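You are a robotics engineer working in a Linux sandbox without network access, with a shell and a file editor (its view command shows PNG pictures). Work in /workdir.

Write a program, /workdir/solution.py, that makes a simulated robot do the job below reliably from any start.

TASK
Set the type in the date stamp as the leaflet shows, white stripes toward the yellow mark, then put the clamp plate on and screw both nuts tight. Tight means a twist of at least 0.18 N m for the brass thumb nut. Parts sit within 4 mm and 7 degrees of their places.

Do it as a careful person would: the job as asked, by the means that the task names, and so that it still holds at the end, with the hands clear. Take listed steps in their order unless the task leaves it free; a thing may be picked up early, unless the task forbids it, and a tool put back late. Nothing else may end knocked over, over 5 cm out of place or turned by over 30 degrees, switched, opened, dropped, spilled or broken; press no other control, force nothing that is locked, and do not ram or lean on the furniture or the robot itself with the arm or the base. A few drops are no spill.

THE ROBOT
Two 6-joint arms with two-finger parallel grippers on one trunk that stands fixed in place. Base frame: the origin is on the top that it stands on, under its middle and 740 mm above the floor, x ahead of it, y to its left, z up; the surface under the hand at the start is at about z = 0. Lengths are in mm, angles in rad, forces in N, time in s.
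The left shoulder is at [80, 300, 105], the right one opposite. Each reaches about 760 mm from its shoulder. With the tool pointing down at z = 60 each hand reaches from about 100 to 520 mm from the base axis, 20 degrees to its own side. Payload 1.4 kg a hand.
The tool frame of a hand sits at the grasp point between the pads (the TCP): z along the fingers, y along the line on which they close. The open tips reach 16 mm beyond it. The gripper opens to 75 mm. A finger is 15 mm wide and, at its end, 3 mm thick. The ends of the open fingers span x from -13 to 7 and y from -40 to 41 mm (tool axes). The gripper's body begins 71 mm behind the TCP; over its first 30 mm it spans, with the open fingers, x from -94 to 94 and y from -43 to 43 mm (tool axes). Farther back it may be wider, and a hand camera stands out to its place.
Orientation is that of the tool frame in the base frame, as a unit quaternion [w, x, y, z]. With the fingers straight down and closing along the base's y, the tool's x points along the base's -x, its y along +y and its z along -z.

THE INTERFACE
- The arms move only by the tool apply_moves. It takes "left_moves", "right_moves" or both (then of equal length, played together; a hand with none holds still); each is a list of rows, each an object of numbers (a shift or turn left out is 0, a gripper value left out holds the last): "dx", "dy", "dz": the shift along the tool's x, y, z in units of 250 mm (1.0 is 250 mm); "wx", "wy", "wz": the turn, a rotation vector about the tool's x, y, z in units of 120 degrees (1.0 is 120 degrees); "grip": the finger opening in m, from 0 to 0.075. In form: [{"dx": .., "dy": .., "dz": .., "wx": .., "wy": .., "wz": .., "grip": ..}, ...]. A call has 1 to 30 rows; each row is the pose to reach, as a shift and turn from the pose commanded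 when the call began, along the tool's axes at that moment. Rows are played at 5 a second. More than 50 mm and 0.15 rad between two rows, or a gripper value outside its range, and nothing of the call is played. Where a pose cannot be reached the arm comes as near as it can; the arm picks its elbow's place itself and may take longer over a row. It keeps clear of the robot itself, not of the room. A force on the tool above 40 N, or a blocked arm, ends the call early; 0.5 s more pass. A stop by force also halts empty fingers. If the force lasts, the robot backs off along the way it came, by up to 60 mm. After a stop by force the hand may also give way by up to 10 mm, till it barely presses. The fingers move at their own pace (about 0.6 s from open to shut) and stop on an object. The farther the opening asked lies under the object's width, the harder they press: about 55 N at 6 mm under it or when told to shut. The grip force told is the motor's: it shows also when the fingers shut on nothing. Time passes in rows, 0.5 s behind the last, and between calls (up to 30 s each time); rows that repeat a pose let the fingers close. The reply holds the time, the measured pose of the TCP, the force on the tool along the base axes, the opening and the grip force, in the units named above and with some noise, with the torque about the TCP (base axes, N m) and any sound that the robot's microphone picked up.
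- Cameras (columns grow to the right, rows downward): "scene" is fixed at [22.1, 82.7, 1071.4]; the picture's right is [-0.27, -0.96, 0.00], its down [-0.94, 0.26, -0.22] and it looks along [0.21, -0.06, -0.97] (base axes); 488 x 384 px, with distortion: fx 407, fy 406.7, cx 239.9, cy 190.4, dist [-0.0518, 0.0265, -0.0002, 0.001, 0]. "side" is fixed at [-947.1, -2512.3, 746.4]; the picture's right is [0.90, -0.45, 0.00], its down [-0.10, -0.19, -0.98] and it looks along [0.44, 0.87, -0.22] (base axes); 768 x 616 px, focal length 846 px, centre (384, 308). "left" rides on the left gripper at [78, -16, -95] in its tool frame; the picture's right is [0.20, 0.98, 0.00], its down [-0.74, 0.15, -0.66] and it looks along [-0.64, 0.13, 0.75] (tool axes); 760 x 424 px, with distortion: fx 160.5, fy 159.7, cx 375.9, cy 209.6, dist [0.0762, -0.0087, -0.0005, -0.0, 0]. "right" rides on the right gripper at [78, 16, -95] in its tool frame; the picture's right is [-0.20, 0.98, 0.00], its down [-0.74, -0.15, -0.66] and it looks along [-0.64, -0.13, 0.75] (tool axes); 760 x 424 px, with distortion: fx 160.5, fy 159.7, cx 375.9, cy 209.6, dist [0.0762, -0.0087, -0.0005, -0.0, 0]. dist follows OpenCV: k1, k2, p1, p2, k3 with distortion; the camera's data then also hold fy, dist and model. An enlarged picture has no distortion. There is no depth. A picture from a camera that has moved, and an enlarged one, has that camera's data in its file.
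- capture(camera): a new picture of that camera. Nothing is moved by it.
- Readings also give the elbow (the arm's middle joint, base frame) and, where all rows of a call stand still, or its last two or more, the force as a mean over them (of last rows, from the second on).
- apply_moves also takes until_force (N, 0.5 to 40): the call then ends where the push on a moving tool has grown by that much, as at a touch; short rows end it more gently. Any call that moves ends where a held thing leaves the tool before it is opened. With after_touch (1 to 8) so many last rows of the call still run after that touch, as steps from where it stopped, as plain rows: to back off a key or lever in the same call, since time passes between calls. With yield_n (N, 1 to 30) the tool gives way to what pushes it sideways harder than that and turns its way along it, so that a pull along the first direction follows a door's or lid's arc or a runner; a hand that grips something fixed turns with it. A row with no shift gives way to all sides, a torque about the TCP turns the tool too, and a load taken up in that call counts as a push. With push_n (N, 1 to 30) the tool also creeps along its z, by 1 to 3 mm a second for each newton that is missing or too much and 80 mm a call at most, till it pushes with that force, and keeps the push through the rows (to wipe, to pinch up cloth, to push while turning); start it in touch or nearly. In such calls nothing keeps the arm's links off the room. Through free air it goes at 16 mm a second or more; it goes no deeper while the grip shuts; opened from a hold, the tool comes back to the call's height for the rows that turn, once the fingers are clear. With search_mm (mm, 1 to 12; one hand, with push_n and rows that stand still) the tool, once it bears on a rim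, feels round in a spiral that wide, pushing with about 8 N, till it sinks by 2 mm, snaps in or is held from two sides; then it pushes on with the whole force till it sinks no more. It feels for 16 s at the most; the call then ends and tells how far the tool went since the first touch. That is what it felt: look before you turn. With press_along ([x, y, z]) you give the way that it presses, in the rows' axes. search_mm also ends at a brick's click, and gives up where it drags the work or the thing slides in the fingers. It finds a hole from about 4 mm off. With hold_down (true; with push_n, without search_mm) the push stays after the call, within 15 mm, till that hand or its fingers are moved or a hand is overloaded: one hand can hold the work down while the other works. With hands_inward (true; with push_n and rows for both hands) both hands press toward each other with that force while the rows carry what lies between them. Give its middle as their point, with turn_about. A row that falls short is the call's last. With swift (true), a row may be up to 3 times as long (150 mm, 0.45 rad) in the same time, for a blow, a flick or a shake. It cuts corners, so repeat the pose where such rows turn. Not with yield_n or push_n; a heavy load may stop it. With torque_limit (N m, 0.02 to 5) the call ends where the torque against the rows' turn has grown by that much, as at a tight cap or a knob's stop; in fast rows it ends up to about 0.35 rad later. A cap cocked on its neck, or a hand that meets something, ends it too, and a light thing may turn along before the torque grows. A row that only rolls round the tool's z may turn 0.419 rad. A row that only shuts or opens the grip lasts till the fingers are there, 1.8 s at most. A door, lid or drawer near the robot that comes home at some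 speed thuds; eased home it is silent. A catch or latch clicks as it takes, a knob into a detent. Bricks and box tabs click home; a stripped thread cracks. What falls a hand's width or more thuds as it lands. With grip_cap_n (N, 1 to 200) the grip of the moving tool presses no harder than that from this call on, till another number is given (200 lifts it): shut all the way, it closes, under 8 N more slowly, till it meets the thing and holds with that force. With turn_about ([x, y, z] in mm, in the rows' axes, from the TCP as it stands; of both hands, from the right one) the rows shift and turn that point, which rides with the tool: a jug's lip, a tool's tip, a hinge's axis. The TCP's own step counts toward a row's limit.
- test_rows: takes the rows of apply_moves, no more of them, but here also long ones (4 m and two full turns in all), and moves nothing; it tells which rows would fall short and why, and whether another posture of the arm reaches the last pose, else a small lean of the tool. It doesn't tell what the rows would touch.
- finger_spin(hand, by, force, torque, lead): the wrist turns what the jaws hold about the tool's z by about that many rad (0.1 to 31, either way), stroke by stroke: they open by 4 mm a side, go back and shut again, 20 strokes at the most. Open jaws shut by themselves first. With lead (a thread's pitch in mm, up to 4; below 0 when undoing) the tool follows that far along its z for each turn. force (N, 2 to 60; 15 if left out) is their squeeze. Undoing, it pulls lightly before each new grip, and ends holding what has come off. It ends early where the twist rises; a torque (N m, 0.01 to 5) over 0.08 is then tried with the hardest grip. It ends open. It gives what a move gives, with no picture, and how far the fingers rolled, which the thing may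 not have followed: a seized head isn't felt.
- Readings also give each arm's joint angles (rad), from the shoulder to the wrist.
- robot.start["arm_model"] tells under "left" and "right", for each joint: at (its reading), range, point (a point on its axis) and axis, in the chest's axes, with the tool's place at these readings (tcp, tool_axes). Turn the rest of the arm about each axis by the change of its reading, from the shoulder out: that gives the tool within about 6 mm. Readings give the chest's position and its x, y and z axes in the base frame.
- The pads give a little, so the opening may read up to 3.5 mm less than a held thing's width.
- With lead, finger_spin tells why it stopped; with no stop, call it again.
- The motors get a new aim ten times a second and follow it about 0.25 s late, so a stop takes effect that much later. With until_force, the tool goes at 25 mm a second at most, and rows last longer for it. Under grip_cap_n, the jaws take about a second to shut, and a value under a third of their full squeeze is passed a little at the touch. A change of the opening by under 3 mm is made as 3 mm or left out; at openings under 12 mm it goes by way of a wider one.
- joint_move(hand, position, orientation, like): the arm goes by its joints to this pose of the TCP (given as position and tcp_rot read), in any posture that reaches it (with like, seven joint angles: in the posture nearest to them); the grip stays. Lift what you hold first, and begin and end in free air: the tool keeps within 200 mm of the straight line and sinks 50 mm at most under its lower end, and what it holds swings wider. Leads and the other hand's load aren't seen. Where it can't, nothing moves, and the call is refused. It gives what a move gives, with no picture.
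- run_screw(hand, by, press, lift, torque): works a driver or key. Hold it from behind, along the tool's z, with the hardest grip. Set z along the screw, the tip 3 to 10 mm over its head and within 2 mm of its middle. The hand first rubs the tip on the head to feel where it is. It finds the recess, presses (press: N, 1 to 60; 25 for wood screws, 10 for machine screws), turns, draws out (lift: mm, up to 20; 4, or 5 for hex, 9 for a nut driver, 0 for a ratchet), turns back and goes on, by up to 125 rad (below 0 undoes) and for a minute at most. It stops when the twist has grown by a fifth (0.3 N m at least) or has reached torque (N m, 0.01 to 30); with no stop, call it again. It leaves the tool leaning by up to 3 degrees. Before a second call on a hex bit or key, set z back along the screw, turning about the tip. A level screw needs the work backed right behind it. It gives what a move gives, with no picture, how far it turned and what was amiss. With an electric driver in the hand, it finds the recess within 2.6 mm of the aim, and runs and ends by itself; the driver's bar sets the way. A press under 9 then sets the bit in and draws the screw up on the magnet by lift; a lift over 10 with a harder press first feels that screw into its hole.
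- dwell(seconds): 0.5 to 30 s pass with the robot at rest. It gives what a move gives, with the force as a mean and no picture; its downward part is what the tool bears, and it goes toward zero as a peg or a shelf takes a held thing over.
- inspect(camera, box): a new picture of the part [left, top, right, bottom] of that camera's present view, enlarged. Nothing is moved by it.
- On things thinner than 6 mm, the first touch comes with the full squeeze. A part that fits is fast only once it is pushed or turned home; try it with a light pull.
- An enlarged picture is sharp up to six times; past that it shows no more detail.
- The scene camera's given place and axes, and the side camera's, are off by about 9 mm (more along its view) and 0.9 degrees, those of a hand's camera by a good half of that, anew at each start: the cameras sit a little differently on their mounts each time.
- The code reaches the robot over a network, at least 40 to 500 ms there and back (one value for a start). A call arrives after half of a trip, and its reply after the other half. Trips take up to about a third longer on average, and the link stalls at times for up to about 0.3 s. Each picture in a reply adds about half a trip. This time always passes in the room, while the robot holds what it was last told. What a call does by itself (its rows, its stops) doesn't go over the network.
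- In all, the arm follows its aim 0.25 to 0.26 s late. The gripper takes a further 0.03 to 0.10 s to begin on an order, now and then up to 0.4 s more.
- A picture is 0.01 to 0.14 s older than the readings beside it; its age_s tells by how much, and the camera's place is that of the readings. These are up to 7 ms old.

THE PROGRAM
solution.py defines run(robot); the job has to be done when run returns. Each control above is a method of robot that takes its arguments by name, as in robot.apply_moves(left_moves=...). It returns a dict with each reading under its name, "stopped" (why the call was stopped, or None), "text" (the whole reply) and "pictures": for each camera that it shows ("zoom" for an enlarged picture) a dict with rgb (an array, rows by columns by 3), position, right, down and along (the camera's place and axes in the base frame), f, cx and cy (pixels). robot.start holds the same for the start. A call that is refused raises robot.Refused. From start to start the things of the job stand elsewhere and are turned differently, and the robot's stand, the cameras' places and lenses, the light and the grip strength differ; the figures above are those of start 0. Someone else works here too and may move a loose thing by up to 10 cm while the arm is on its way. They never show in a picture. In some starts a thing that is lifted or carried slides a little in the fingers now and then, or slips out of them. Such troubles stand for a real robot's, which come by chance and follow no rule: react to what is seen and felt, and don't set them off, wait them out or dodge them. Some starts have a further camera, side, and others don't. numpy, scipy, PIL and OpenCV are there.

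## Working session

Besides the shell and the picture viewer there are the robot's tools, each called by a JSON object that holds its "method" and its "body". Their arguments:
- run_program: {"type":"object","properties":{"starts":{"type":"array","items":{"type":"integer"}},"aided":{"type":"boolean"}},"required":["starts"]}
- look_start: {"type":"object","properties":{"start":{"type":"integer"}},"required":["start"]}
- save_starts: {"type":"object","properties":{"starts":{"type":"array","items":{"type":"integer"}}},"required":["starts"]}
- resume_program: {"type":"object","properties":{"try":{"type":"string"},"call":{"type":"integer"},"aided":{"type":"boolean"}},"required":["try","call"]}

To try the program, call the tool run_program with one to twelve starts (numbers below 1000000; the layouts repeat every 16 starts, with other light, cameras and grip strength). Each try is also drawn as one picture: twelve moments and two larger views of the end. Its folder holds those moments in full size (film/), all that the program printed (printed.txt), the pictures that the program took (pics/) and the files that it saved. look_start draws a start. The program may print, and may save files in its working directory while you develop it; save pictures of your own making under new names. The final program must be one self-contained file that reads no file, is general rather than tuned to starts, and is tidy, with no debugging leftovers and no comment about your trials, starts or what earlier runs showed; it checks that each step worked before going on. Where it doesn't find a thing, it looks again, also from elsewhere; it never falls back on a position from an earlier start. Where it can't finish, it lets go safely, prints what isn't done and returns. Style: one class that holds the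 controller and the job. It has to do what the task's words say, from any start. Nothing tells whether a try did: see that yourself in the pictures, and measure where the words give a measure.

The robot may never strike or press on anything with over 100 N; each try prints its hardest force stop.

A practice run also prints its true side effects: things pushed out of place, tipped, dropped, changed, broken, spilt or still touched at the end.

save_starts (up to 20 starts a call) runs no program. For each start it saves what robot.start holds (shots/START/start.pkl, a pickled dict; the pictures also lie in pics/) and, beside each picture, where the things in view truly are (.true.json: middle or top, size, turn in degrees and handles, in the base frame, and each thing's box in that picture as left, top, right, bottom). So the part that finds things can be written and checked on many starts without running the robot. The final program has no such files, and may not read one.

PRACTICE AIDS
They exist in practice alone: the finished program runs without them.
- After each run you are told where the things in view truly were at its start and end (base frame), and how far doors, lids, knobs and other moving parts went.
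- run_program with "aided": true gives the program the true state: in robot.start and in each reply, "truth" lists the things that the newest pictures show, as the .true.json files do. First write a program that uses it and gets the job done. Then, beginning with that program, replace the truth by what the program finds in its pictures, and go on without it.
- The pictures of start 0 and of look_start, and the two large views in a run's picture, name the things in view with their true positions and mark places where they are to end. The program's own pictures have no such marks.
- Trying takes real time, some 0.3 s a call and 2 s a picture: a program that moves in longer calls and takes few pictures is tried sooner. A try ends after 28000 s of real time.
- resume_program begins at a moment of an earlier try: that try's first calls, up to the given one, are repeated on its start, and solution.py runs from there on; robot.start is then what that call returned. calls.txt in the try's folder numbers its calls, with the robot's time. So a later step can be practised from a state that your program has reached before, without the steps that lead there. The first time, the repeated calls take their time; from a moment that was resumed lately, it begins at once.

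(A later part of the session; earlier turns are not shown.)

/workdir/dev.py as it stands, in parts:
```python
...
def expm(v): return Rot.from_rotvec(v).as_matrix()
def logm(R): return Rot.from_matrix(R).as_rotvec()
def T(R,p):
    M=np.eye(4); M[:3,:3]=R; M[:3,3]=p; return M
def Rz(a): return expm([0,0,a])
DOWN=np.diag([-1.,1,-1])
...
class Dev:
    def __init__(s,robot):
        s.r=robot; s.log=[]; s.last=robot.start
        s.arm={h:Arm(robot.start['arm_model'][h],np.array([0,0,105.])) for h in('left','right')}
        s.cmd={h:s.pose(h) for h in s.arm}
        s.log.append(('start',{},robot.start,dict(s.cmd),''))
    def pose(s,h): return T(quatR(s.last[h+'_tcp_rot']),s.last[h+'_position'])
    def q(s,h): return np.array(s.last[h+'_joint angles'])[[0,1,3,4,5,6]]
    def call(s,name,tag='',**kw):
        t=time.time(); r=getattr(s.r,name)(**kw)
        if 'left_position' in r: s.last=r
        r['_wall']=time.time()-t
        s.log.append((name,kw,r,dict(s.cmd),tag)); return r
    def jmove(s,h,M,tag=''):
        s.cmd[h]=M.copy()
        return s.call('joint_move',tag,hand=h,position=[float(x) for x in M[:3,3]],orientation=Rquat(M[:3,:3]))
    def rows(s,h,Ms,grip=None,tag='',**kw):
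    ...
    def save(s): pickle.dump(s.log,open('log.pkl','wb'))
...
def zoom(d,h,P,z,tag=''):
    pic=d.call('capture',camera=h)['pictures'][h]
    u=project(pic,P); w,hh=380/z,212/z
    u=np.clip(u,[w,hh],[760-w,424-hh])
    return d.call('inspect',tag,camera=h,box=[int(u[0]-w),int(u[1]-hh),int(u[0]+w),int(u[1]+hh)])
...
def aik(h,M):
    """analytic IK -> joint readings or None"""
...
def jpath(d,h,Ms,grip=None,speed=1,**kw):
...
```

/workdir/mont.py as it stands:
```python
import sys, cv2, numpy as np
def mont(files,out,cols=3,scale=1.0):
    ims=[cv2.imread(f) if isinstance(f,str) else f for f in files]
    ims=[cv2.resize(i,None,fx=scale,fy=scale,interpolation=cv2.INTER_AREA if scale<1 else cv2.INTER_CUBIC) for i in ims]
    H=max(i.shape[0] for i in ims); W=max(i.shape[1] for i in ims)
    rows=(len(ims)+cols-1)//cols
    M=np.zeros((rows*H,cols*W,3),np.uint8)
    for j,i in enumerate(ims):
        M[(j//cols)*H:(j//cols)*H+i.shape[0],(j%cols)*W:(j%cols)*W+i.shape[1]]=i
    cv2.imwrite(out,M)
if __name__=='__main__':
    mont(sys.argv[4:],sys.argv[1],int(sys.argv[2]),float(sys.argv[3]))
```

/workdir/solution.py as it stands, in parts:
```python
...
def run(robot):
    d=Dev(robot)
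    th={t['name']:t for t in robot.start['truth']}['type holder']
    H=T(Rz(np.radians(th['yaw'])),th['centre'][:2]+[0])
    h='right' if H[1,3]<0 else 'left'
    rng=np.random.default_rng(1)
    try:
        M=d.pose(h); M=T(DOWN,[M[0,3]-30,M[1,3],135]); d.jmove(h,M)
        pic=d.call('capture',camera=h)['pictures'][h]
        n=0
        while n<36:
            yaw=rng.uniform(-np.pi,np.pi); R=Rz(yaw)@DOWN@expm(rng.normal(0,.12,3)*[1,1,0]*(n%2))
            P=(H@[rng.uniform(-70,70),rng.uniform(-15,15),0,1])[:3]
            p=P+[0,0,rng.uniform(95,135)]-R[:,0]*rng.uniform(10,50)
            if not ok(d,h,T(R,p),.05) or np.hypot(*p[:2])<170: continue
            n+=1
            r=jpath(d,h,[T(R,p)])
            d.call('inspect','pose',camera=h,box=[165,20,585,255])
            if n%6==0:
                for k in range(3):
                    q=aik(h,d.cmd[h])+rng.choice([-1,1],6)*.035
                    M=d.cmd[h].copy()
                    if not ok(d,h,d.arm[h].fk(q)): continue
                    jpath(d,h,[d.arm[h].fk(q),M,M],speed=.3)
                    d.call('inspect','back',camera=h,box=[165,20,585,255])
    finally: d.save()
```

```bash
cd /workdir; cat > ev.py <<'E'
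import pickle,numpy as np,cv2
from dev import *
from scipy.optimize import least_squares
np.set_printoptions(precision=2,suppress=True,linewidth=170)
def camT(z):
    U,_,V=np.linalg.svd(np.array([z['right'],z['down'],z['along']]).T); return T(U@V,z['position'])
def proj(z,M,P):
    Q=P@M[:3,:3].T+M[:3,3]; return Q[:,:2]/Q[:,2:]*z['f']+[z['cx'],z['cy']],Q[:,2]
def samp(im,u):
    sh=u.shape[:-1]; u=u.reshape(sh[0],-1,2).astype(np.float32)
    return cv2.remap(im,u[...,0],u[...,1],cv2.INTER_LINEAR,borderMode=cv2.BORDER_REPLICATE).reshape(sh)
def segs(d):
    h,a,yi,yo,w=d
    S=[]
    def rect(x0,x1,y0,y1,k):
        c=[(x0,y0),(x1,y0),(x1,y1),(x0,y1)]
        for i in range(4): S.append((np.r_[c[i],h],np.r_[c[(i+1)%4],h],k,int(np.hypot(*np.subtract(c0[k][i],c0[k][(i+1)%4]))/2)))
    c0={0:[(-122,-30),(122,-30),(122,30),(-122,30)],1:[(-66,0),(66,0),(66,20),(-66,20)]}
    rect(-122,122,-w,w,0); rect(-a,a,yi,yo,1); rect(-a,a,-yo,-yi,1)
    P=[];D=[];K=[]
    for A,B,k,n in S:
        t=(np.arange(n)+.5)/n; P.append(A+t[:,None]*(B-A)); D.append(np.tile((B-A)/np.linalg.norm(B-A),(n,1))); K+=[k]*n
    return np.vstack(P),np.vstack(D),np.array(K)
def measure(z,M,d,rad,use):
    P,D,K=segs(d); u,dep=proj(z,M,P); t=proj(z,M,P+D*.1)[0]-u; t/=np.linalg.norm(t,axis=1)[:,None]
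    o=proj(z,M,P+np.c_[D[:,1],-D[:,0],0*K]*.1)[0]-u
    n=np.c_[t[:,1],-t[:,0]]; n*=np.sign((n*o).sum(1))[:,None]
    s=np.arange(-rad-3,rad+4); U=u[:,None,None]+n[:,None,None]*s[None,:,None,None]+t[:,None,None]*np.array([-2,0,2])[None,None,:,None]
    pc=samp(z['c'],U).mean(2); pl=samp(z['l'],U).mean(2); dark=samp(z['bad'],U).max(2)
    gc=pc[:,2:]-pc[:,:-2]; gl=np.abs(pl[:,2:]-pl[:,:-2])
    g=np.where(K[:,None]==0,gc/2.5,gl/4); g[dark[:,1:-1]>0]=0
    i=np.argmax(g[:,2:-2],1)+2; r=np.arange(len(i)); a,b,c=g[r,i-1],g[r,i],g[r,i+1]
    off=s[1:-1][i]+np.clip(.5*(a-c)/np.minimum(a-2*b+c,-1e-6),-1,1)
    ok=(b>1)&(dep>10)&(u[:,0]>3)&(u[:,0]<756)&(u[:,1]>3)&(u[:,1]<418)&np.isin(K,use)&(a>0)&(c>0)
    return np.where(ok)[0],(u+n*off[:,None])[ok],n[ok]
def prep(z):
    f=cv2.GaussianBlur(z['rgb'].astype(np.float32),(0,0),1.0)
    z['c']=f[...,0]-f[...,2]; z['l']=f.mean(2)
    mx=f.max(2); mn=f.min(2)
    z['bad']=cv2.dilate(((z['l']<72)|((mx-mn)>.45*mx)).astype(np.float32),np.ones((5,5)))
def upd(M,x): return M@T(expm(x[3:]),x[:3])
def fit(z,M0,d):
    prep(z); P,D,K=segs(d); best=None
    l=z['c']/(z['l']+10); gx=cv2.GaussianBlur(cv2.Sobel(l,cv2.CV_32F,1,0),(0,0),3); gy=cv2.GaussianBlur(cv2.Sobel(l,cv2.CV_32F,0,1),(0,0),3)
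    gx*=1-cv2.dilate(z['bad'],np.ones((9,9)));gy*=1-cv2.dilate(z['bad'],np.ones((9,9)))
    k=K==0
    for a in np.radians([-4,-2,0,2,4]):
      for dz in(-8,0,8):
        for x in range(-24,25,3):
            for y in range(-24,25,3):
                M=M0@T(Rz(a),[x,y,dz]); u,dep=proj(z,M,P[k][::3]); t=proj(z,M,P[k][::3]+D[k][::3]*.1)[0]-u; t/=np.linalg.norm(t,axis=1)[:,None]
                ins=(dep>10)&(u[:,0]>0)&(u[:,0]<759)&(u[:,1]>0)&(u[:,1]<421); ui=u[ins].astype(int)
                sc=np.clip(-gx[ui[:,1],ui[:,0]]*t[ins,1]+gy[ui[:,1],ui[:,0]]*t[ins,0],0,.2).sum()
                if best is None or sc>best[0]: best=(sc,M)
    M=best[1]
    for rad,use in((20,[0]),(12,[0]),(6,[0]),(5,[0,1]),(3,[0,1])):
        i,v,n=measure(z,M,d,rad,use)
        def res(x):
            N=upd(M,x); E=np.linalg.inv(M0)@N
            return np.r_[((proj(z,N,P[i])[0]-v)*n).sum(1),E[:3,3]/30,logm(E[:3,:3])/.1]
        s=least_squares(res,np.zeros(6),loss='cauchy',f_scale=max(.5,rad/6)); M=upd(M,s.x)
    return M,(i,v,n),np.median(np.abs(s.fun)),np.sqrt(np.diag(np.linalg.inv(s.jac.T@s.jac)))
def draw(z,M,d,m=None):
    im=z['rgb'][...,::-1].copy(); P,D,K=segs(d); u,dep=proj(z,M,P)
    for p in u[dep>10]: cv2.circle(im,tuple(np.round(p).astype(int)),1,(0,0,255),-1)
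    if m:
        for p in m[1]: cv2.circle(im,tuple(np.round(p).astype(int)),0,(0,255,0),-1)
    return im
if __name__=='__main__':
  import sys
  for run in sys.argv[1:]:
    L=pickle.load(open(f'runs/{run}/log.pkl','rb'))
    th={t['name']:t for t in L[0][2]['truth']}['type holder']; H=T(Rz(np.radians(th['yaw'])),th['centre'][:2]+[0]); h='right' if H[1,3]<0 else 'left'
    out=[]; d=[30,66.2,5,24.4,30.7]; ims=[]
    for n,kw,r,c,t in L:
        if 'left_position' in r: last=r
        if n=='inspect':
            z=r['pictures']['zoom']; M0=np.linalg.inv(camT(z))@H
            M,m,e,sd=fit(z,M0,d); C=H@np.linalg.inv(M); E=C@np.linalg.inv(camT(z))
            print(t,len(m[0]),'%.2f'%e,C[:3,3]-z['position'],np.degrees(logm(E[:3,:3])),sd[:3],np.degrees(sd[3:]))
            if len(ims)<6: ims.append(draw(z,M,d,m))
            out.append(dict(z={k:v for k,v in z.items() if k not in('rgb','c','l','bad')},M=M,m=m,q=np.array(last[h+'_joint angles'])[[0,1,3,4,5,6]],qc=aik(h,c[h]),tag=t,e=e,sd=sd))
    pickle.dump((h,H,L[0][2]['arm_model'],out),open(f'v/{run}.pkl','wb'))
    from mont import mont; mont(ims,'v/a.png',2)
E
time python3 ev.py 007_start1 | head -30;  python3 ev.py 007_start3 | head -20
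```

```text
pose 328 0.17 [-6.39  4.5  -7.36] [-0.52 -2.82  2.51] [0.18 0.33 0.37] [0.67 0.18 0.06]
pose 238 0.19 [-5.12  2.09 -5.94] [ 0.45 -2.67  2.22] [0.2  0.47 0.36] [0.98 0.24 0.08]
pose 250 0.95 [ 14.43 -15.81   2.09] [6.71 3.26 1.99] [0.35 0.94 0.94] [1.67 0.46 0.11]
pose 366 0.26 [-3.06 10.79  2.51] [-1.45 -1.89  2.01] [0.15 0.2  0.19] [0.4  0.17 0.04]
pose 191 0.22 [ 8.02 11.51 19.4 ] [-0.31 -2.02  2.23] [1.2  0.43 0.71] [0.92 0.66 0.09]
pose 329 0.23 [-1.92 13.34  0.79] [-2.27 -1.26  2.56] [0.12 0.29 0.31] [0.52 0.26 0.08]
back 355 0.34 [-4.31 12.57 -0.72] [-2.15 -2.1   1.87] [0.11 0.29 0.39] [0.56 0.35 0.12]
back 319 0.25 [-2.21 12.93  0.7 ] [-2.19 -1.47  2.53] [0.13 0.3  0.32] [0.53 0.26 0.08]
back 331 0.30 [-2.13 13.32  0.77] [-2.34 -1.39  2.56] [0.13 0.3  0.32] [0.55 0.27 0.08]
pose 239 0.16 [-0.01  6.05 -4.27] [-0.51 -1.9   2.08] [0.37 0.31 0.38] [0.65 0.24 0.06]
pose 337 0.21 [-6.77  0.31  0.39] [ 1.35 -1.84  2.51] [0.09 0.19 0.2 ] [0.29 0.12 0.05]
pose 428 0.30 [-3.22 12.81  0.63] [-1.7  -1.89  2.04] [0.18 0.2  0.18] [0.4  0.16 0.03]
pose 432 0.23 [-5.89  6.08 -1.55] [ 1.41 -2.52  2.23] [0.83 0.57 0.72] [0.57 0.2  0.09]
pose 391 0.33 [-6.08 -3.75  1.54] [ 1.64 -1.74  2.31] [0.16 0.2  0.21] [0.35 0.2  0.07]
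pose 350 0.33 [-2.69  8.22  1.53] [ 0.58 -1.19  2.34] [0.11 0.55 0.53] [1.07 0.25 0.09]
back 310 0.38 [-2.2   8.73  0.59] [ 0.71 -1.11  2.41] [0.1  0.53 0.47] [1.08 0.22 0.09]
back 270 0.21 [-8.15  6.31 -0.97] [ 1.95 -1.74  2.51] [0.57 0.52 0.53] [1.01 0.24 0.07]
back 242 0.35 [-1.51  4.39  0.21] [ 1.95 -1.11  2.47] [0.11 0.62 0.7 ] [1.14 0.31 0.13]
pose 256 0.16 [-2.64  6.5  -4.6 ] [-0.41 -2.1   2.49] [0.31 0.23 0.32] [0.48 0.19 0.05]
pose 436 0.27 [-2.99 10.93  0.21] [-1.23 -1.98  2.07] [0.15 0.14 0.13] [0.28 0.13 0.04]
pose 298 0.46 [-18.79   9.13  17.49] [ 0.13 -5.8   2.89] [0.23 0.69 0.69] [1.54 0.39 0.09]
pose 439 0.28 [-3.98 10.44 -1.14] [-1.44 -2.32  2.33] [0.09 0.22 0.19] [0.43 0.12 0.04]
pose 312 0.35 [-4.42  6.71  2.2 ] [ 0.6  -1.27  2.58] [0.12 0.38 0.37] [0.76 0.2  0.06]
pose 407 0.19 [-2.9   9.73 -2.56] [-1.65 -1.72  2.11] [0.11 0.4  0.4 ] [0.79 0.2  0.05]
back 455 0.18 [-2.76 10.22 -2.66] [-1.76 -1.74  2.08] [0.1  0.34 0.27] [0.7  0.18 0.04]
back 475 0.22 [-3.94  8.73 -3.61] [-1.16 -1.91  2.45] [0.11 0.5  0.43] [1.01 0.19 0.04]
back 442 0.18 [-4.22  9.35 -3.31] [-1.36 -1.74  2.44] [0.11 0.41 0.38] [0.82 0.19 0.04]
pose 275 0.21 [-8.78  6.95  1.24] [ 0.7  -2.07  2.07] [0.71 0.4  0.53] [0.79 0.53 0.08]
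pose 272 0.15 [-2.66  3.36 -5.32] [-0.85 -2.04  2.49] [0.43 0.31 0.4 ] [0.56 0.2  0.07]
pose 176 0.17 [-1.7   6.9  -4.93] [-1.23 -1.92  2.38] [0.23 0.3  0.49] [0.61 0.27 0.08]
pose 391 0.18 [17.74  5.55  8.84] [-0.03  4.71  1.71] [0.21 0.27 0.25] [0.52 0.22 0.04]
pose 424 0.24 [13.5   4.24  7.21] [0.38 4.25 1.44] [0.21 0.22 0.23] [0.4  0.21 0.05]
pose 283 0.31 [ 33.98  36.06 -38.01] [-5.69 16.78  3.9 ] [0.23 1.06 1.28] [1.11 0.33 0.18]
pose 323 0.20 [26.63  6.63  2.22] [0.25 6.68 1.53] [0.17 0.72 0.45] [1.52 0.28 0.05]
pose 237 0.18 [9.4  4.87 4.05] [-0.55  2.9   1.64] [0.31 0.36 0.47] [0.74 0.42 0.06]
pose 226 0.38 [ 41.83  17.93 -42.85] [-7.09 18.65  4.88] [1.4  1.46 1.77] [1.38 0.38 0.25]
back 228 0.28 [ 49.23  -5.76 -51.53] [-1.58 22.78  1.83] [1.07 1.46 1.75] [1.37 0.27 0.21]
back 240 0.34 [ 42.7   18.15 -44.25] [-7.1  18.84  4.83] [1.45 1.53 1.91] [1.42 0.36 0.24]
back 252 0.30 [ 12.44  -6.31 -17.95] [0.84 5.77 1.71] [0.58 0.7  0.81] [1.18 0.41 0.16]
pose 328 0.20 [8.86 6.64 2.74] [0.01 3.76 1.5 ] [0.11 0.6  0.44] [1.29 0.26 0.05]
pose 282 0.18 [8.9  5.09 6.78] [-0.54  2.79  1.44] [0.11 0.36 0.33] [0.67 0.24 0.05]
pose 230 0.20 [7.4  8.49 3.59] [0.7  2.87 1.84] [0.23 0.32 0.4 ] [0.66 0.25 0.08]
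pose 362 0.27 [8.39 3.92 2.61] [0.55 2.93 1.55] [0.87 0.58 0.82] [0.91 0.38 0.11]
pose 251 0.15 [14.82  5.36  7.66] [0.48 4.85 1.92] [0.53 0.5  0.43] [1.   0.28 0.06]
pose 259 0.12 [8.68 6.53 6.3 ] [0.07 3.79 1.26] [0.11 0.43 0.4 ] [0.84 0.22 0.07]
back 286 0.13 [8.39 7.16 5.95] [0.12 3.65 1.64] [0.1  0.43 0.39] [0.85 0.23 0.07]
back 363 0.13 [17.86  7.13  8.76] [0.   6.3  1.26] [0.12 0.43 0.35] [0.87 0.23 0.06]
back 295 0.14 [10.07  7.37  6.64] [0.11 4.18 1.68] [0.11 0.48 0.46] [0.93 0.24 0.07]
pose 414 0.15 [11.96  6.29  5.38] [0.12 4.85 1.53] [0.08 0.41 0.22] [0.91 0.19 0.04]
pose 371 0.16 [11.87  5.53  4.32] [-0.01  4.16  1.43] [0.11 0.33 0.31] [0.62 0.25 0.06]
real	0m27.650s
user	0m26.628s
sys	0m0.500s
```

View /workdir/v/a.png

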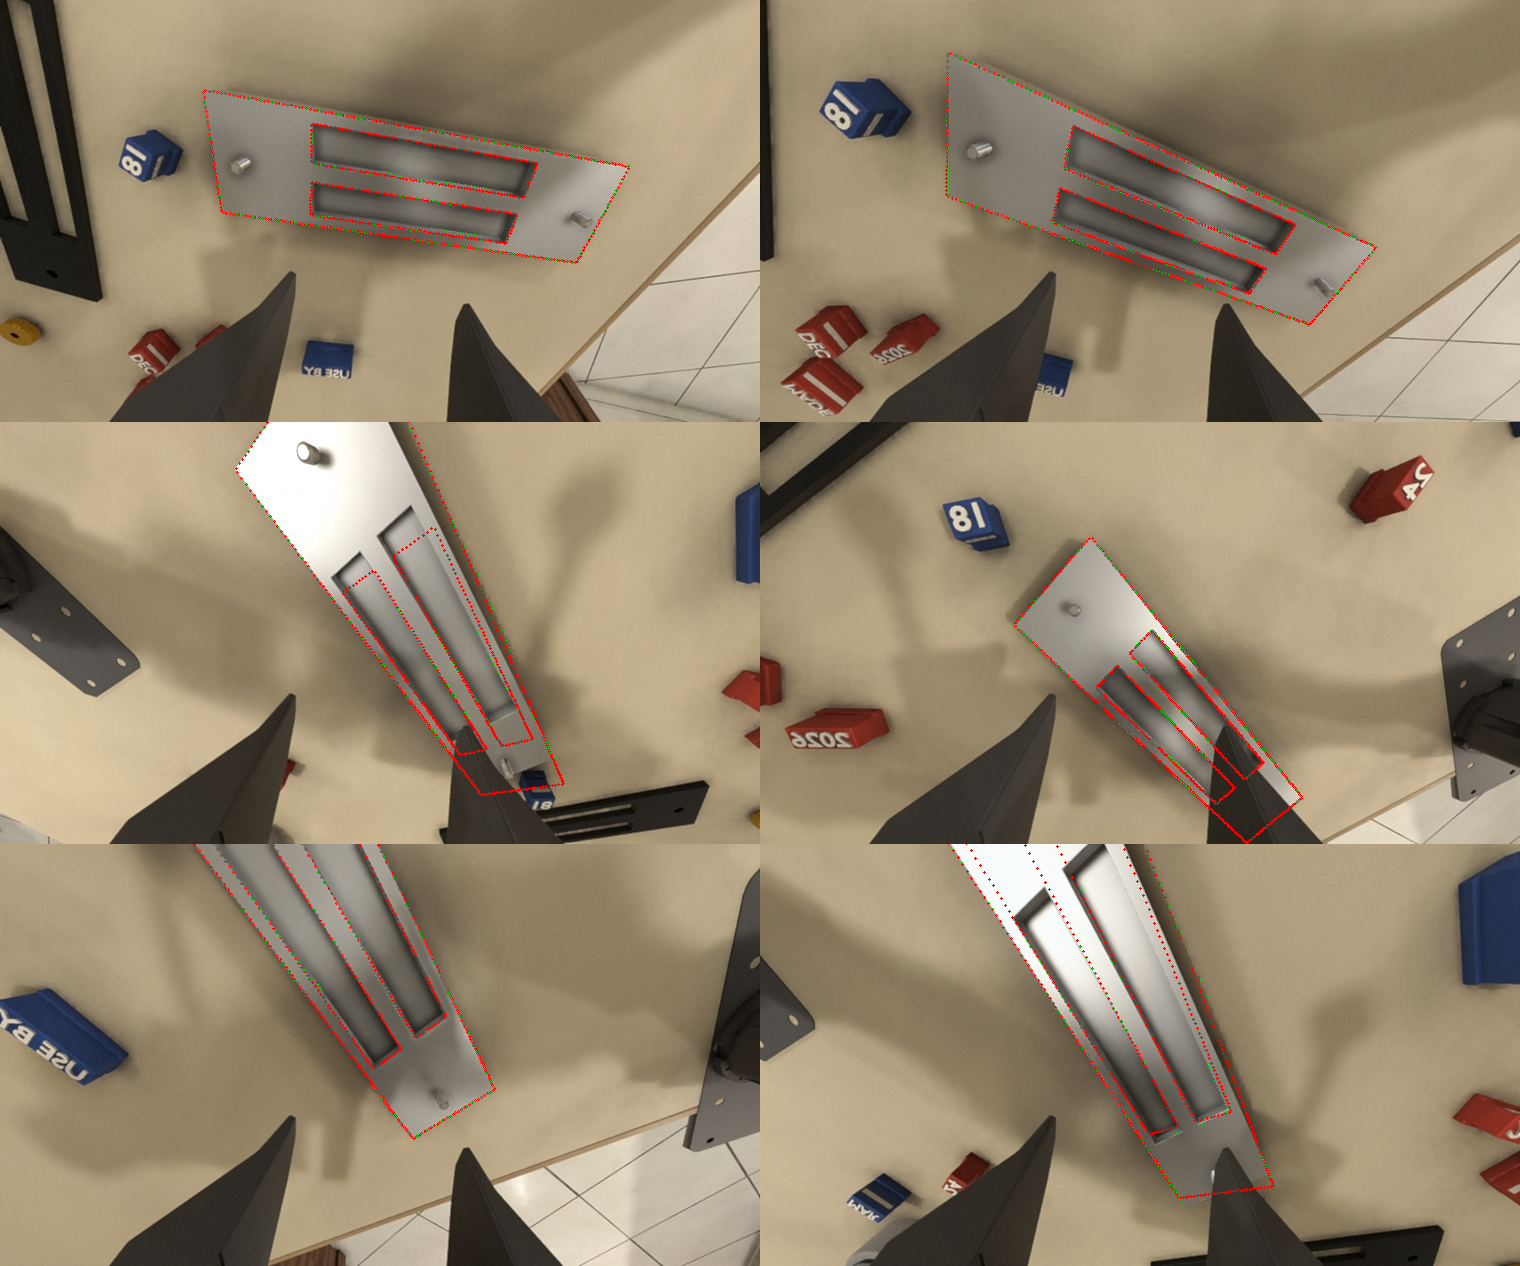

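```bash
cd /workdir; cat > kin1.py <<'E'
import sys
from ev import *
from scipy.sparse import lil_matrix
for run in sys.argv[1:]:
    h,H,am,out=pickle.load(open(f'v/{run}.pkl','rb')); a=Arm(am[h],np.array([0,0,105.]))
    for i,o in enumerate(out):
        o['dq']=o['q']-out[i-1]['q']
        C=H@np.linalg.inv(o['M']); o['err']=np.degrees(logm((C@np.linalg.inv(camT(o['z'])))[:3,:3])); o['dp']=C[:3,3]-o['z']['position']
    med=np.median([o['err'] for o in out],0)
    G=[o for o in out if np.abs(o['err']-med).max()<3.5 and abs(o['dp'][2])<10 and o['e']<.36]
    Mt=np.linalg.inv(a.fk(G[0]['q']))@camT(G[0]['z'])
    for o in G: o['q2']=aik(h,camT(o['z'])@np.linalg.inv(Mt))
    N=len(G); print(run,N)
    def res(x):
        mt=upd(Mt,x[:6]); Hh=H@T(Rz(x[8]),[x[6],x[7],0]); P=segs(x[15:20])[0]; r=[x[:3]/5,x[3:6]/.01,x[6:8]/.4,[x[8]/.005],x[9:15]/.04,[(x[15]-30)/.1]]
        for i,o in enumerate(G):
            e=x[20+6*i:26+6*i]; M=np.linalg.inv(a.fk(o['q2']+x[9:15]+e)@mt)@Hh; j,v,n=o['m']
            r+=[((proj(o['z'],M,P[j[::2]])[0]-v[::2])*n[::2]).sum(1)*1.5,e/.012]
        return np.concatenate(r)
    x0=np.r_[np.zeros(15),30,66.2,5,24.4,30.7,np.zeros(6*N)]; m=len(res(x0)); S=lil_matrix((m,len(x0))); S[:,:20]=1; k=16
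    for i,o in enumerate(G): n=len(o['m'][0][::2])+6; S[k:k+n,20+6*i:26+6*i]=1; k+=n
    from scipy.optimize._numdiff import approx_derivative
    x=x0
    for it in range(14):
        r=res(x); J=approx_derivative(res,x,method='2-point',abs_step=1e-6,sparsity=S).toarray()
        w=1/(1+(r/(8 if it<3 else 1.))**2); pri=np.ones(m,bool); k=16
        for o in G: n=len(o['m'][0][::2]); pri[k:k+n]=False; k+=n+6
        w[pri]=1; x=x-np.linalg.solve(J.T@(J*w[:,None]),J.T@(w*r))
    print('mount',x[:3],np.degrees(x[3:6]),'holder',x[6:8],np.degrees(x[8]),'off',np.degrees(x[9:15]),'dims',x[15:20])
    for i,o in enumerate(G):
        print(o['tag'],np.degrees(x[20+6*i:26+6*i]),np.sign(o['dq']).astype(int),np.round((o['q']-o['qc'])*1000).astype(int),o['q'])
E
time python3 kin1.py 007_start1 007_start3
```

```text
007_start1 49
mount [ 2.55  2.68 -0.43] [ 0.16 -0.04 -0.19] holder [ 0.11 -0.06] 0.2919783924060831 off [ 1.65 -0.38  0.7  -1.58  1.53 -0.77] dims [30.   66.01  5.19 24.61 31.07]
pose [ 0.31 -0.    0.13 -0.18  0.33  0.16] [-1 -1  1 -1 -1  1] [ 1 12 -7  7 -9 -4] [0.89 0.18 1.63 1.35 1.56 0.81]
pose [ 0.03 -0.18  0.29 -0.28  0.22  0.13] [ 1  1 -1 -1  1 -1] [-4 -6  8  7 -7  9] [0.95 0.27 1.59 1.31 1.59 0.65]
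pose [-0.34 -0.16  0.2   0.02  0.02 -0.12] [ 1 -1  1 -1 -1 -1] [ -4  17 -11   8   8   8] [ 1.08  0.28  1.59  1.23  1.54 -1.02]
pose [ 0.05  0.07 -0.11  0.24 -0.22 -0.14] [-1  1 -1  1  1  1] [  4 -12  12  -8  -8  -5] [ 0.92  0.34  1.42  1.39  1.66 -0.1 ]
back [ 0.18 -0.13  0.3  -0.07  0.4   0.64] [-1  1 -1 -1 -1  1] [ -5 -11  11 -10 -10  10] [ 0.91  0.34  1.41  1.39  1.66 -0.08]
back [ 0.09  0.02 -0.06  0.18 -0.05 -0.09] [ 1  1 -1  1  1 -1] [ 4 -9  5 -4  8 -7] [ 0.92  0.35  1.41  1.4   1.67 -0.1 ]
back [ 0.12  0.05 -0.07  0.22 -0.04 -0.06] [1 1 0 0 0 1] [ 6 -8  5 -3  8 -6] [ 0.92  0.35  1.41  1.4   1.67 -0.1 ]
pose [-0.4   0.21 -0.16  0.13 -0.   -0.25] [ 1  1 -1 -1 -1  1] [ -3 -18  22   0   9  -7] [1.   0.39 1.38 1.38 1.58 0.16]
pose [ 0.39  0.15 -0.28  0.1  -0.13  0.26] [-1 -1  1 -1  1  1] [  3  10 -10   8  -9  -7] [ 0.94 -0.04  1.96  1.32  1.64  1.92]
pose [-0.24  0.12 -0.14  0.11  0.01 -0.03] [ 1  1 -1  0 -1 -1] [-3 -8  6  1  7  8] [ 1.17  0.3   1.52  1.32  1.58 -0.47]
pose [ 0.06 -0.4   0.34 -0.37 -0.01  0.05] [-1 -1  1 -1 -1 -1] [ 6  9 -5  6 12  7] [ 1.04  0.13  1.74  1.31  1.24 -1.1 ]
pose [-0.15 -0.14 -0.02  0.2  -0.27 -0.22] [-1 -1  1  1  1  1] [ 7  9 -6 -6 -5 -2] [0.67 0.05 1.77 1.31 1.57 1.83]
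pose [-0.1   0.1  -0.22  0.03 -0.09  0.12] [ 1  1  1  1 -1 -1] [ -4 -15  10  -7   5   8] [ 1.24  0.13  1.78  1.33  1.55 -1.37]
back [ 0.06  0.08 -0.06 -0.25 -0.35 -0.05] [ 1 -1  1 -1 -1  0] [  4  12  12  -6 -11   5] [ 1.25  0.16  1.78  1.33  1.54 -1.38]
back [-0.19 -0.11 -0.03 -0.17 -0.04  0.03] [-1 -1 -1  0  1  0] [-6 -9 10 -6  5  5] [ 1.24  0.14  1.78  1.33  1.55 -1.38]
pose [ 0.1   0.12 -0.06  0.03  0.09 -0.16] [-1  1 -1  0  1  1] [  4 -10   7   5 -11  -9] [1.   0.42 1.4  1.33 1.56 0.2 ]
pose [-0.2   0.04  0.   -0.07  0.06  0.04] [ 1 -1  1 -1 -1 -1] [-4 12 -7  8  7 11] [ 1.13  0.3   1.59  1.27  1.51 -0.48]
pose [ 0.15  0.   -0.15  0.1   0.2  -0.02] [-1  1 -1 -1 -1  1] [  5 -11   8   6   9  -8] [ 1.08  0.24  1.64  1.22  1.44 -0.02]
pose [-0.13 -0.37  0.18  0.15 -0.43 -0.33] [-1 -1  1  0  1 -1] [ 3 13 -9  0 -9  7] [ 1.02  0.06  1.87  1.22  1.56 -1.83]
pose [ 0.09  0.19 -0.27  0.21  0.07  0.19] [ 1  1 -1  0  1  1] [ -7  -6   8   2 -12  -9] [1.11 0.15 1.77 1.22 1.64 0.44]
back [ 0.1   0.24 -0.31  0.21  0.12  0.2 ] [ 0 -1 -1 -1  1  1] [ -7 -11  -4  -8 -10  -7] [1.11 0.15 1.76 1.21 1.65 0.44]
back [ 0.39  0.21 -0.23  0.06  0.21  0.15] [1 1 0 1 1 1] [ 5 12 -4 -4 13 -5] [1.12 0.17 1.76 1.21 1.67 0.44]
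back [ 0.45  0.23 -0.23  0.1   0.1   0.24] [-1  0  1 -1 -1 -1] [  1  12  12  -8 -10  -8] [1.12 0.17 1.77 1.21 1.65 0.44]
pose [ 0.04  0.07 -0.04 -0.01 -0.01  0.2 ] [ 1 -1  1  1 -1 -1] [-2  8 -5 -4  7 12] [ 1.3  -0.03  1.84  1.33  1.58 -1.59]
pose [ 0.13  0.04  0.01  0.02  0.2  -0.25] [-1  1 -1 -1  1  1] [ 4 -5  6 10 -7 -8] [0.8  0.1  1.78 1.18 1.61 1.05]
pose [-0.1   0.33 -0.21  0.21  0.1  -0.27] [ 1  1 -1  1 -1 -1] [  5 -14  13 -11  10  11] [0.81 0.48 1.32 1.33 1.58 0.33]
pose [ 0.03  0.01 -0.03  0.22  0.23 -0.22] [-1 -1  1 -1 -1  1] [  6  14 -11  11  12  -5] [0.7  0.28 1.58 1.17 1.47 0.44]
pose [-0.06 -0.21  0.11 -0.25 -0.06 -0.  ] [ 1 -1  1  1  1  1] [ -6  14 -14  -5  -9  -8] [0.94 0.14 1.79 1.21 1.56 1.03]
pose [-0.11 -0.01 -0.01  0.1  -0.04  0.04] [ 1 -1 -1  1  1 -1] [-5  6  7 -2 -4  8] [ 1.2   0.13  1.71  1.23  1.58 -0.76]
back [-0.06  0.06 -0.01  0.1  -0.02 -0.03] [ 0  1 -1  0 -1 -1] [-5 13  6 -2 -9 -6] [ 1.2   0.14  1.71  1.23  1.57 -0.77]
back [ 0.15  0.04 -0.01  0.13  0.01 -0.13] [ 1  1 -1 -1  1 -1] [ 6 17 -8 -4 10 -7] [ 1.21  0.14  1.69  1.22  1.59 -0.77]
back [-0.13 -0.08  0.08  0.07  0.07  0.  ] [-1  0 -1  1 -1  1] [ -5  16 -13  12   7   7] [ 1.2   0.14  1.69  1.24  1.59 -0.76]
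pose [ 0.2  -0.46  0.23 -0.16 -0.07  0.08] [-1 -1  1  1 -1  1] [  3  11 -11  -2   9 -11] [ 0.85 -0.1   1.98  1.26  1.58  1.73]
pose [-0.47 -0.16  0.22  0.17 -0.29 -0.29] [ 1  1 -1  0  1 -1] [ -4 -11   7   5  -8   7] [ 1.03  0.27  1.53  1.26  1.61 -0.93]
pose [-0.18  0.11 -0.1   0.04 -0.02 -0.09] [ 1 -1 -1  1 -1  1] [ -8  14   3  -6   3 -15] [ 1.08  0.25  1.52  1.38  1.57 -0.25]
pose [-0.06  0.43 -0.43  0.19 -0.09  0.13] [ 1  1 -1  0  1  1] [ -4 -15  14  -4  -7  -8] [1.15 0.36 1.51 1.38 1.69 0.02]
pose [ 0.13  0.08  0.06 -0.09  0.24 -0.18] [-1 -1 -1 -1 -1  1] [  4  14  -7   9   7 -12] [0.87 0.31 1.5  1.35 1.58 0.65]
pose [-0.33 -0.06  0.21 -0.01  0.23  0.01] [ 1  1 -1  0 -1 -1] [-5 -6  0  8  8  4] [ 0.89  0.45  1.35  1.35  1.43 -0.46]
back [-0.3  -0.04  0.13  0.05  0.13 -0.03] [ 0 -1 -1 -1 -1 -1] [ -5 -11  -5   6  -5  -5] [ 0.89  0.44  1.34  1.35  1.42 -0.47]
back [0.02 0.05 0.   0.19 0.12 0.03] [ 1 -1 -1  1 -1  1] [  4 -13  -9  11 -10   7] [ 0.9   0.44  1.34  1.36  1.41 -0.46]
back [-0.03  0.05  0.    0.05  0.16 -0.03] [ 1  0  1 -1  1  0] [  6 -13  14  -8   8   7] [ 0.9   0.44  1.36  1.34  1.43 -0.46]
pose [ 0.26  0.01  0.34 -0.26  0.49 -0.14] [-1 -1  1  1  1  1] [  4  15 -12   4  -5  -6] [0.68 0.2  1.61 1.34 1.57 1.34]
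pose [-0.22  0.04 -0.13 -0.02 -0.28  0.04] [ 1  1 -1  1  1 -1] [ -6 -11   8  -3  -7   7] [ 1.11  0.28  1.5   1.43  1.58 -0.64]
pose [ 0.22 -0.21  0.23 -0.21  0.06 -0.  ] [-1 -1  1 -1 -1  1] [  3  13 -13  13   2  -9] [1.03 0.22 1.59 1.34 1.57 0.63]
pose [-0.2  -0.46  0.39 -0.41 -0.25 -0.09] [ 1 -1  1  1  1  1] [ -6  11  -6  -8 -12 -12] [ 0.89 -0.03  1.9   1.27  1.56  1.46]
pose [-0.17 -0.04 -0.03 -0.25 -0.25  0.09] [ 1  1 -1  1  1 -1] [-2 -8  5 -4 -7  8] [1.04 0.32 1.47 1.45 1.64 0.44]
back [ 0.19  0.   -0.03 -0.14 -0.25  0.11] [ 1 -1  1  1  1 -1] [  5 -12   7  12  -5   8] [1.04 0.32 1.47 1.47 1.64 0.43]
back [ 0.2   0.01  0.05 -0.37 -0.24  0.13] [-1  1  0 -1 -1  0] [ 5 13  7 -5 -9  8] [1.04 0.34 1.47 1.45 1.64 0.43]
back [ 0.18  0.03 -0.01 -0.24 -0.24  0.09] [-1 -1  1  1  0 -1] [ 3 12 11 10 -9  4] [1.04 0.34 1.48 1.46 1.64 0.43]
007_start3 41
mount [-0.67  3.74 -5.63] [ 0.17 -0.17 -0.13] holder [0.18 0.29] 0.17196823803901273 off [-1.8   1.92 -1.36  1.82 -0.76  0.07] dims [30.   65.97  5.02 24.73 31.07]
pose [-0.19 -0.22 -0.26  0.19  0.15 -0.17] [ 1  1 -1  1  1 -1] [ -1 -12   9   4  -7  -6] [0.55 0.36 1.37 1.41 1.56 0.62]
pose [ 0.06 -0.19  0.05  0.24  0.28 -0.2 ] [-1 -1  1 -1 -1  1] [  4  12 -13  13   6 -11] [0.52 0.28 1.58 1.27 1.55 0.82]
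pose [ 0.12  0.21  0.02  0.06 -0.09  0.05] [-1 -1  1 -1  1 -1] [ 3 11 -7  8 -7  5] [0.21 0.07 1.79 1.29 1.56 1.1 ]
pose [ 0.11  0.28 -0.39  0.   -0.01 -0.12] [-1 -1  1 -1 -1  1] [  5  17 -14  10  10 -11] [ 0.66  0.2   1.65  1.3   1.58 -0.73]
pose [ 0.26  0.04 -0.42 -0.15  0.18  0.05] [-1  1 -1  1 -1  1] [ 5 -3  2 -5 10 -9] [ 0.45  0.24  1.55  1.38  1.49 -0.05]
pose [-0.45 -0.41  0.09  0.23 -0.39 -0.26] [ 1  1 -1 -1  1 -1] [ -7 -10  11   3  -7   9] [ 0.91  0.43  1.39  1.32  1.56 -0.68]
pose [ 0.01 -0.17  0.27  0.15  0.09 -0.14] [-1 -1  1 -1  1  1] [ 6 11 -7  4 -6 -6] [0.5  0.11 1.69 1.31 1.73 1.32]
pose [-0.58 -0.24 -0.44  0.37 -0.24 -0.39] [ 1  1 -1  1 -1 -1] [-7 -8  4  0  7 11] [ 0.73  0.44  1.39  1.31  1.58 -0.24]
pose [ 0.05 -0.04 -0.1  -0.03 -0.1  -0.18] [-1 -1  1 -1  1 -1] [  2   8 -11   8 -10   5] [ 0.71  0.16  1.64  1.28  1.6  -0.46]
back [-0.25 -0.05 -0.02 -0.05 -0.09 -0.12] [-1  1  1  1  1  0] [-5 10  6 11 -5  5] [ 0.7   0.16  1.66  1.29  1.6  -0.46]
back [-0.13  0.25 -0.48  0.2  -0.15 -0.34] [ 1 -1 -1 -1  1 -1] [  3  -7   3  -6   6 -11] [ 0.71  0.14  1.66  1.27  1.61 -0.47]
back [-0.34  0.01 -0.1   0.02 -0.16 -0.15] [-1 -1  1  1 -1  1] [ -5 -10  10   6  -7   8] [ 0.7   0.14  1.66  1.28  1.6  -0.45]
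pose [-0.07  0.14 -0.34  0.09 -0.13 -0.19] [-1  1  1 -1 -1 -1] [  8 -16  -1   5   3  12] [ 0.66  0.16  1.7   1.26  1.57 -0.63]
pose [-0.22 -0.3   0.64 -0.16 -0.05 -0.39] [-1 -1  1 -1 -1  1] [ 6 11 -3  4  6 -8] [0.4  0.08 1.83 1.13 1.56 1.17]
pose [-0.14 -0.21  0.65 -0.31 -0.1   0.11] [ 1 -1  1  1  0 -1] [-5  8 -5 -6 -9  6] [ 0.83 -0.01  1.95  1.2   1.56 -1.83]
pose [ 2.43  1.23 -1.96 -0.23 -0.63  2.02] [-1  1 -1  1  1  1] [  1  -6   6  -4  -8 -11] [0.51 0.3  1.56 1.41 1.61 1.6 ]
pose [-0.62 -0.48  0.05 -0.01 -0.47 -0.53] [ 1  1 -1 -1 -1 -1] [ -6 -10  11   1   5  10] [ 0.87  0.5   1.24  1.4   1.58 -0.52]
pose [ 0.31 -0.01  0.45  0.06  0.32  0.34] [ 1 -1  1 -1  1 -1] [-4 11 -9 10  4 14] [ 0.92  0.02  1.82  1.18  1.58 -1.62]
back [ 0.2  -0.01  0.44  0.07  0.08  0.15] [-1 -1  1 -1 -1 -1] [ -9  10  -6  -7 -12 -10] [ 0.91  0.02  1.82  1.16  1.56 -1.64]
back [ 0.27 -0.14  0.52  0.06  0.1   0.22] [-1 -1 -1  1 -1 -1] [ -9  -9  -2  -7 -12 -10] [ 0.91  0.01  1.82  1.16  1.56 -1.64]
pose [ 0.11  0.12 -0.22  0.52 -0.04  0.27] [ 1 -1  1  1 -1 -1] [ -6   8   2 -10   7   7] [ 0.82  0.28  1.57  1.41  1.3  -1.81]
pose [ 0.22  0.31 -0.17  0.17  0.13  0.14] [-1 -1  1 -1  1  1] [  5   7  -8   7 -11 -11] [0.28 0.03 1.8  1.31 1.56 1.  ]
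pose [-0.06  0.19 -0.11  0.17 -0.02  0.22] [ 1  1 -1  1 -1 -1] [-5 -7 10 -8  6 11] [ 0.86  0.16  1.65  1.32  1.48 -1.22]
pose [ 0.14  0.09 -0.31 -0.    0.08 -0.04] [-1 -1  1  1  1  1] [  7  12  -7  -3 -10  -4] [0.35 0.23 1.68 1.31 1.65 0.82]
back [-0.21  0.07 -0.26 -0.13  0.08  0.05] [-1  1  1 -1  0  1] [ -8  15  12  -5 -10  10] [0.33 0.23 1.7  1.3  1.65 0.83]
back [-0.12 -0.06 -0.21 -0.15  0.2   0.09] [ 1 -1  1 -1  1 -1] [ -5 -13  13  -9  -7  -8] [0.34 0.2  1.7  1.3  1.66 0.81]
back [-0.16  0.07 -0.3  -0.07  0.09  0.07] [-1  1 -1  0 -1  1] [ -8  10  -7  -9 -14   4] [0.33 0.23 1.68 1.3  1.65 0.83]
pose [-0.08 -0.18 -0.46 -0.27 -0.1  -0.39] [-1  1 -1  1  1  1] [  6 -12  12  -7  -7  -8] [ 0.65  0.38  1.41  1.42  1.78 -0.13]
pose [-0.24 -0.29  0.26  0.04  0.04 -0.09] [ 1  1 -1 -1 -1 -1] [-6 -6 10  9  5  5] [ 0.98  0.39  1.37  1.4   1.58 -0.87]
pose [-0.17  0.16 -0.12  0.07  0.24  0.07] [ 1 -1  1 -1 -1 -1] [-6  4  8  1  9  9] [ 0.85  0.27  1.58  1.3   1.58 -0.71]
pose [-0.3   0.01  0.49  0.08 -0.11 -0.52] [-1 -1  1  1  1  1] [  4   7  -6  -5 -11 -11] [0.57 0.03 1.73 1.34 1.74 1.88]
back [ 0.37  0.55 -0.09 -0.15 -0.55  0.09] [ 1  1 -1  1  1  1] [  7  14 -15   0   8  -7] [0.57 0.04 1.72 1.35 1.76 1.89]
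back [-0.16 -0.13  0.44  0.25 -0.06 -0.31] [-1 -1  1  1 -1  1] [  5  -3  -1  16 -11   9] [0.57 0.02 1.74 1.36 1.75 1.9 ]
back [-0.58 -0.11  0.47  0.19 -0.12 -0.37] [-1  1  1 -1  1  1] [-4 13  6 -3 -9 13] [0.56 0.04 1.75 1.34 1.75 1.91]
pose [-0.11 -0.19 -0.41  0.1   0.28  0.09] [-1  1 -1 -1 -1 -1] [-3 -9  5 -2  7 14] [0.56 0.37 1.43 1.33 1.58 0.2 ]
pose [-0.44 -0.26  0.6  -0.34 -0.16 -0.13] [ 1 -1  1  0 -1 -1] [ -4  13 -12   7   6  10] [ 0.83  0.04  1.81  1.33  1.53 -1.31]
pose [-0.12 -0.25 -0.08  0.16  0.02 -0.44] [-1  1 -1  1  1  1] [  5 -11  11 -11  -7  -9] [0.6  0.35 1.37 1.42 1.67 0.94]
pose [ 0.17  0.09  0.43 -0.34  0.4   0.47] [ 1  1 -1  1 -1 -1] [ -6 -10  13  -4   4  10] [ 0.16 -0.09  1.91  1.38  1.54  1.58]
back [ 0.54  0.12  0.29 -0.19  0.4   0.4 ] [ 1  1 -1  0  1 -1] [  3  -2 -10  -4   7  -7] [ 0.17 -0.09  1.89  1.38  1.55  1.56]
back [ 0.04  0.06  0.5  -0.4   0.16  0.2 ] [-1  1  1  1 -1  0] [-8 12 11 -2 -8 -7] [ 0.16 -0.07  1.91  1.38  1.53  1.56]
back [ 0.15  0.11  0.44 -0.35  0.38  0.4 ] [ 0 -1 -1 -1  1  1] [-9 -5  9 -6  6  0] [ 0.16 -0.09  1.9   1.38  1.54  1.57]
real	0m6.676s
user	0m9.943s
sys	0m0.134s
```

```bash
cd /workdir
cat > solution.py <<'E'
import sys,os; sys.path.insert(0,'/workdir')
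from dev import *
def run(robot):
    d=Dev(robot)
    try:
        d.jmove('left',T(DOWN,[340,250,135])); d.jmove('right',T(DOWN,[340,-250,135]))
        for g in (75,40,14,0):
            d.rows('left',[d.cmd['left']]*4,grip=g); d.call('inspect',camera='left',box=[275,150,485,267])
        d.rows('left',[d.cmd['left']]*4,grip=30)
        # right camera looks at the left hand
        R=Rz(np.radians(90))@DOWN@expm([0,np.radians(-40),0])
        M=T(R,[280,-90,120]); print(aik('right',M),ok(d,'right',M)); jpath(d,'right',[M])
        for yaw in (0,-90,-45):
            M=T(Rz(np.radians(yaw))@DOWN,[280,110,100]); r=jpath(d,'left',[M]); print(r['left_position'])
            zoom(d,'right',[280,110,130],4)
            if yaw==0: zoom(d,'right',[280,110,200],1.8)
    finally: d.save()
E
```

```text
(no output)
```

{"method": "run_program", "body": {"starts": [1]}}

```text
start 1: the program ran to its end; ended at 25 s after 23 calls; force stops 0; side effects: none; picture: runs/008_start1/film.png
truly, at the start (base frame, mm): type holder middle [214.0, -59.0, 24.0], turned -4.0 degrees; red word block middle [299.0, -159.0, 17.0], turned -122.0 degrees; red day block middle [301.0, -211.0, 17.0], turned -173.0 degrees; red month block middle [359.0, 27.0, 17.0], turned -131.0 degrees; red year block middle [393.0, -255.0, 17.0], turned -23.0 degrees; blue word block middle [424.0, -343.0, 17.0], turned -167.0 degrees; blue day block middle [206.0, 204.0, 17.0], turned -26.0 degrees; blue month block middle [306.0, -273.0, 17.0], turned -3.0 degrees; blue year block middle [152.0, 58.0, 17.0], turned -90.0 degrees; clamp plate middle [452.0, 30.0, 4.0], turned -103.0 degrees; brass thumb nut middle [351.0, 209.0, 7.0], turned 105.0 degrees; brass thumb nut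 middle [352.0, -181.0, 7.0], turned -179.0 degrees; date stamp leaflet middle [629.0, -50.0, 133.0], turned -90.0 degrees
truly, at the end (base frame, mm): type holder middle [214.0, -59.0, 24.0], turned -4.0 degrees; red word block middle [299.0, -159.0, 17.0], turned -122.0 degrees; red day block middle [301.0, -211.0, 17.0], turned -173.0 degrees; red month block middle [359.0, 27.0, 17.0], turned -131.0 degrees; red year block middle [393.0, -255.0, 17.0], turned -23.0 degrees; blue word block middle [424.0, -343.0, 17.0], turned -167.0 degrees; blue day block middle [206.0, 204.0, 17.0], turned -26.0 degrees; blue month block middle [306.0, -273.0, 17.0], turned -3.0 degrees; blue year block middle [152.0, 58.0, 17.0], turned -90.0 degrees; clamp plate middle [452.0, 30.0, 4.0], turned -103.0 degrees; brass thumb nut middle [351.0, 209.0, 7.0], turned 105.0 degrees; brass thumb nut middle [352.0, -181.0, 7.0], turned -179.0 degrees; date stamp leaflet middle [629.0, -50.0, 133.0], turned -90.0 degrees
[ 0.55634201 -0.16030249  2.05991161  0.82487026  0.99339258 -0.88890906] True
[279.2, 109.5, 100.7]
[280.5, 110.3, 98.8]
[277.4, 109.9, 100.0]
```

```bash
cd /workdir; python3 mont.py v/a.png 2 0.9 $(ls runs/008_start1/pics/*zoom*.png | head -8)
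```

```text
(no output)
```

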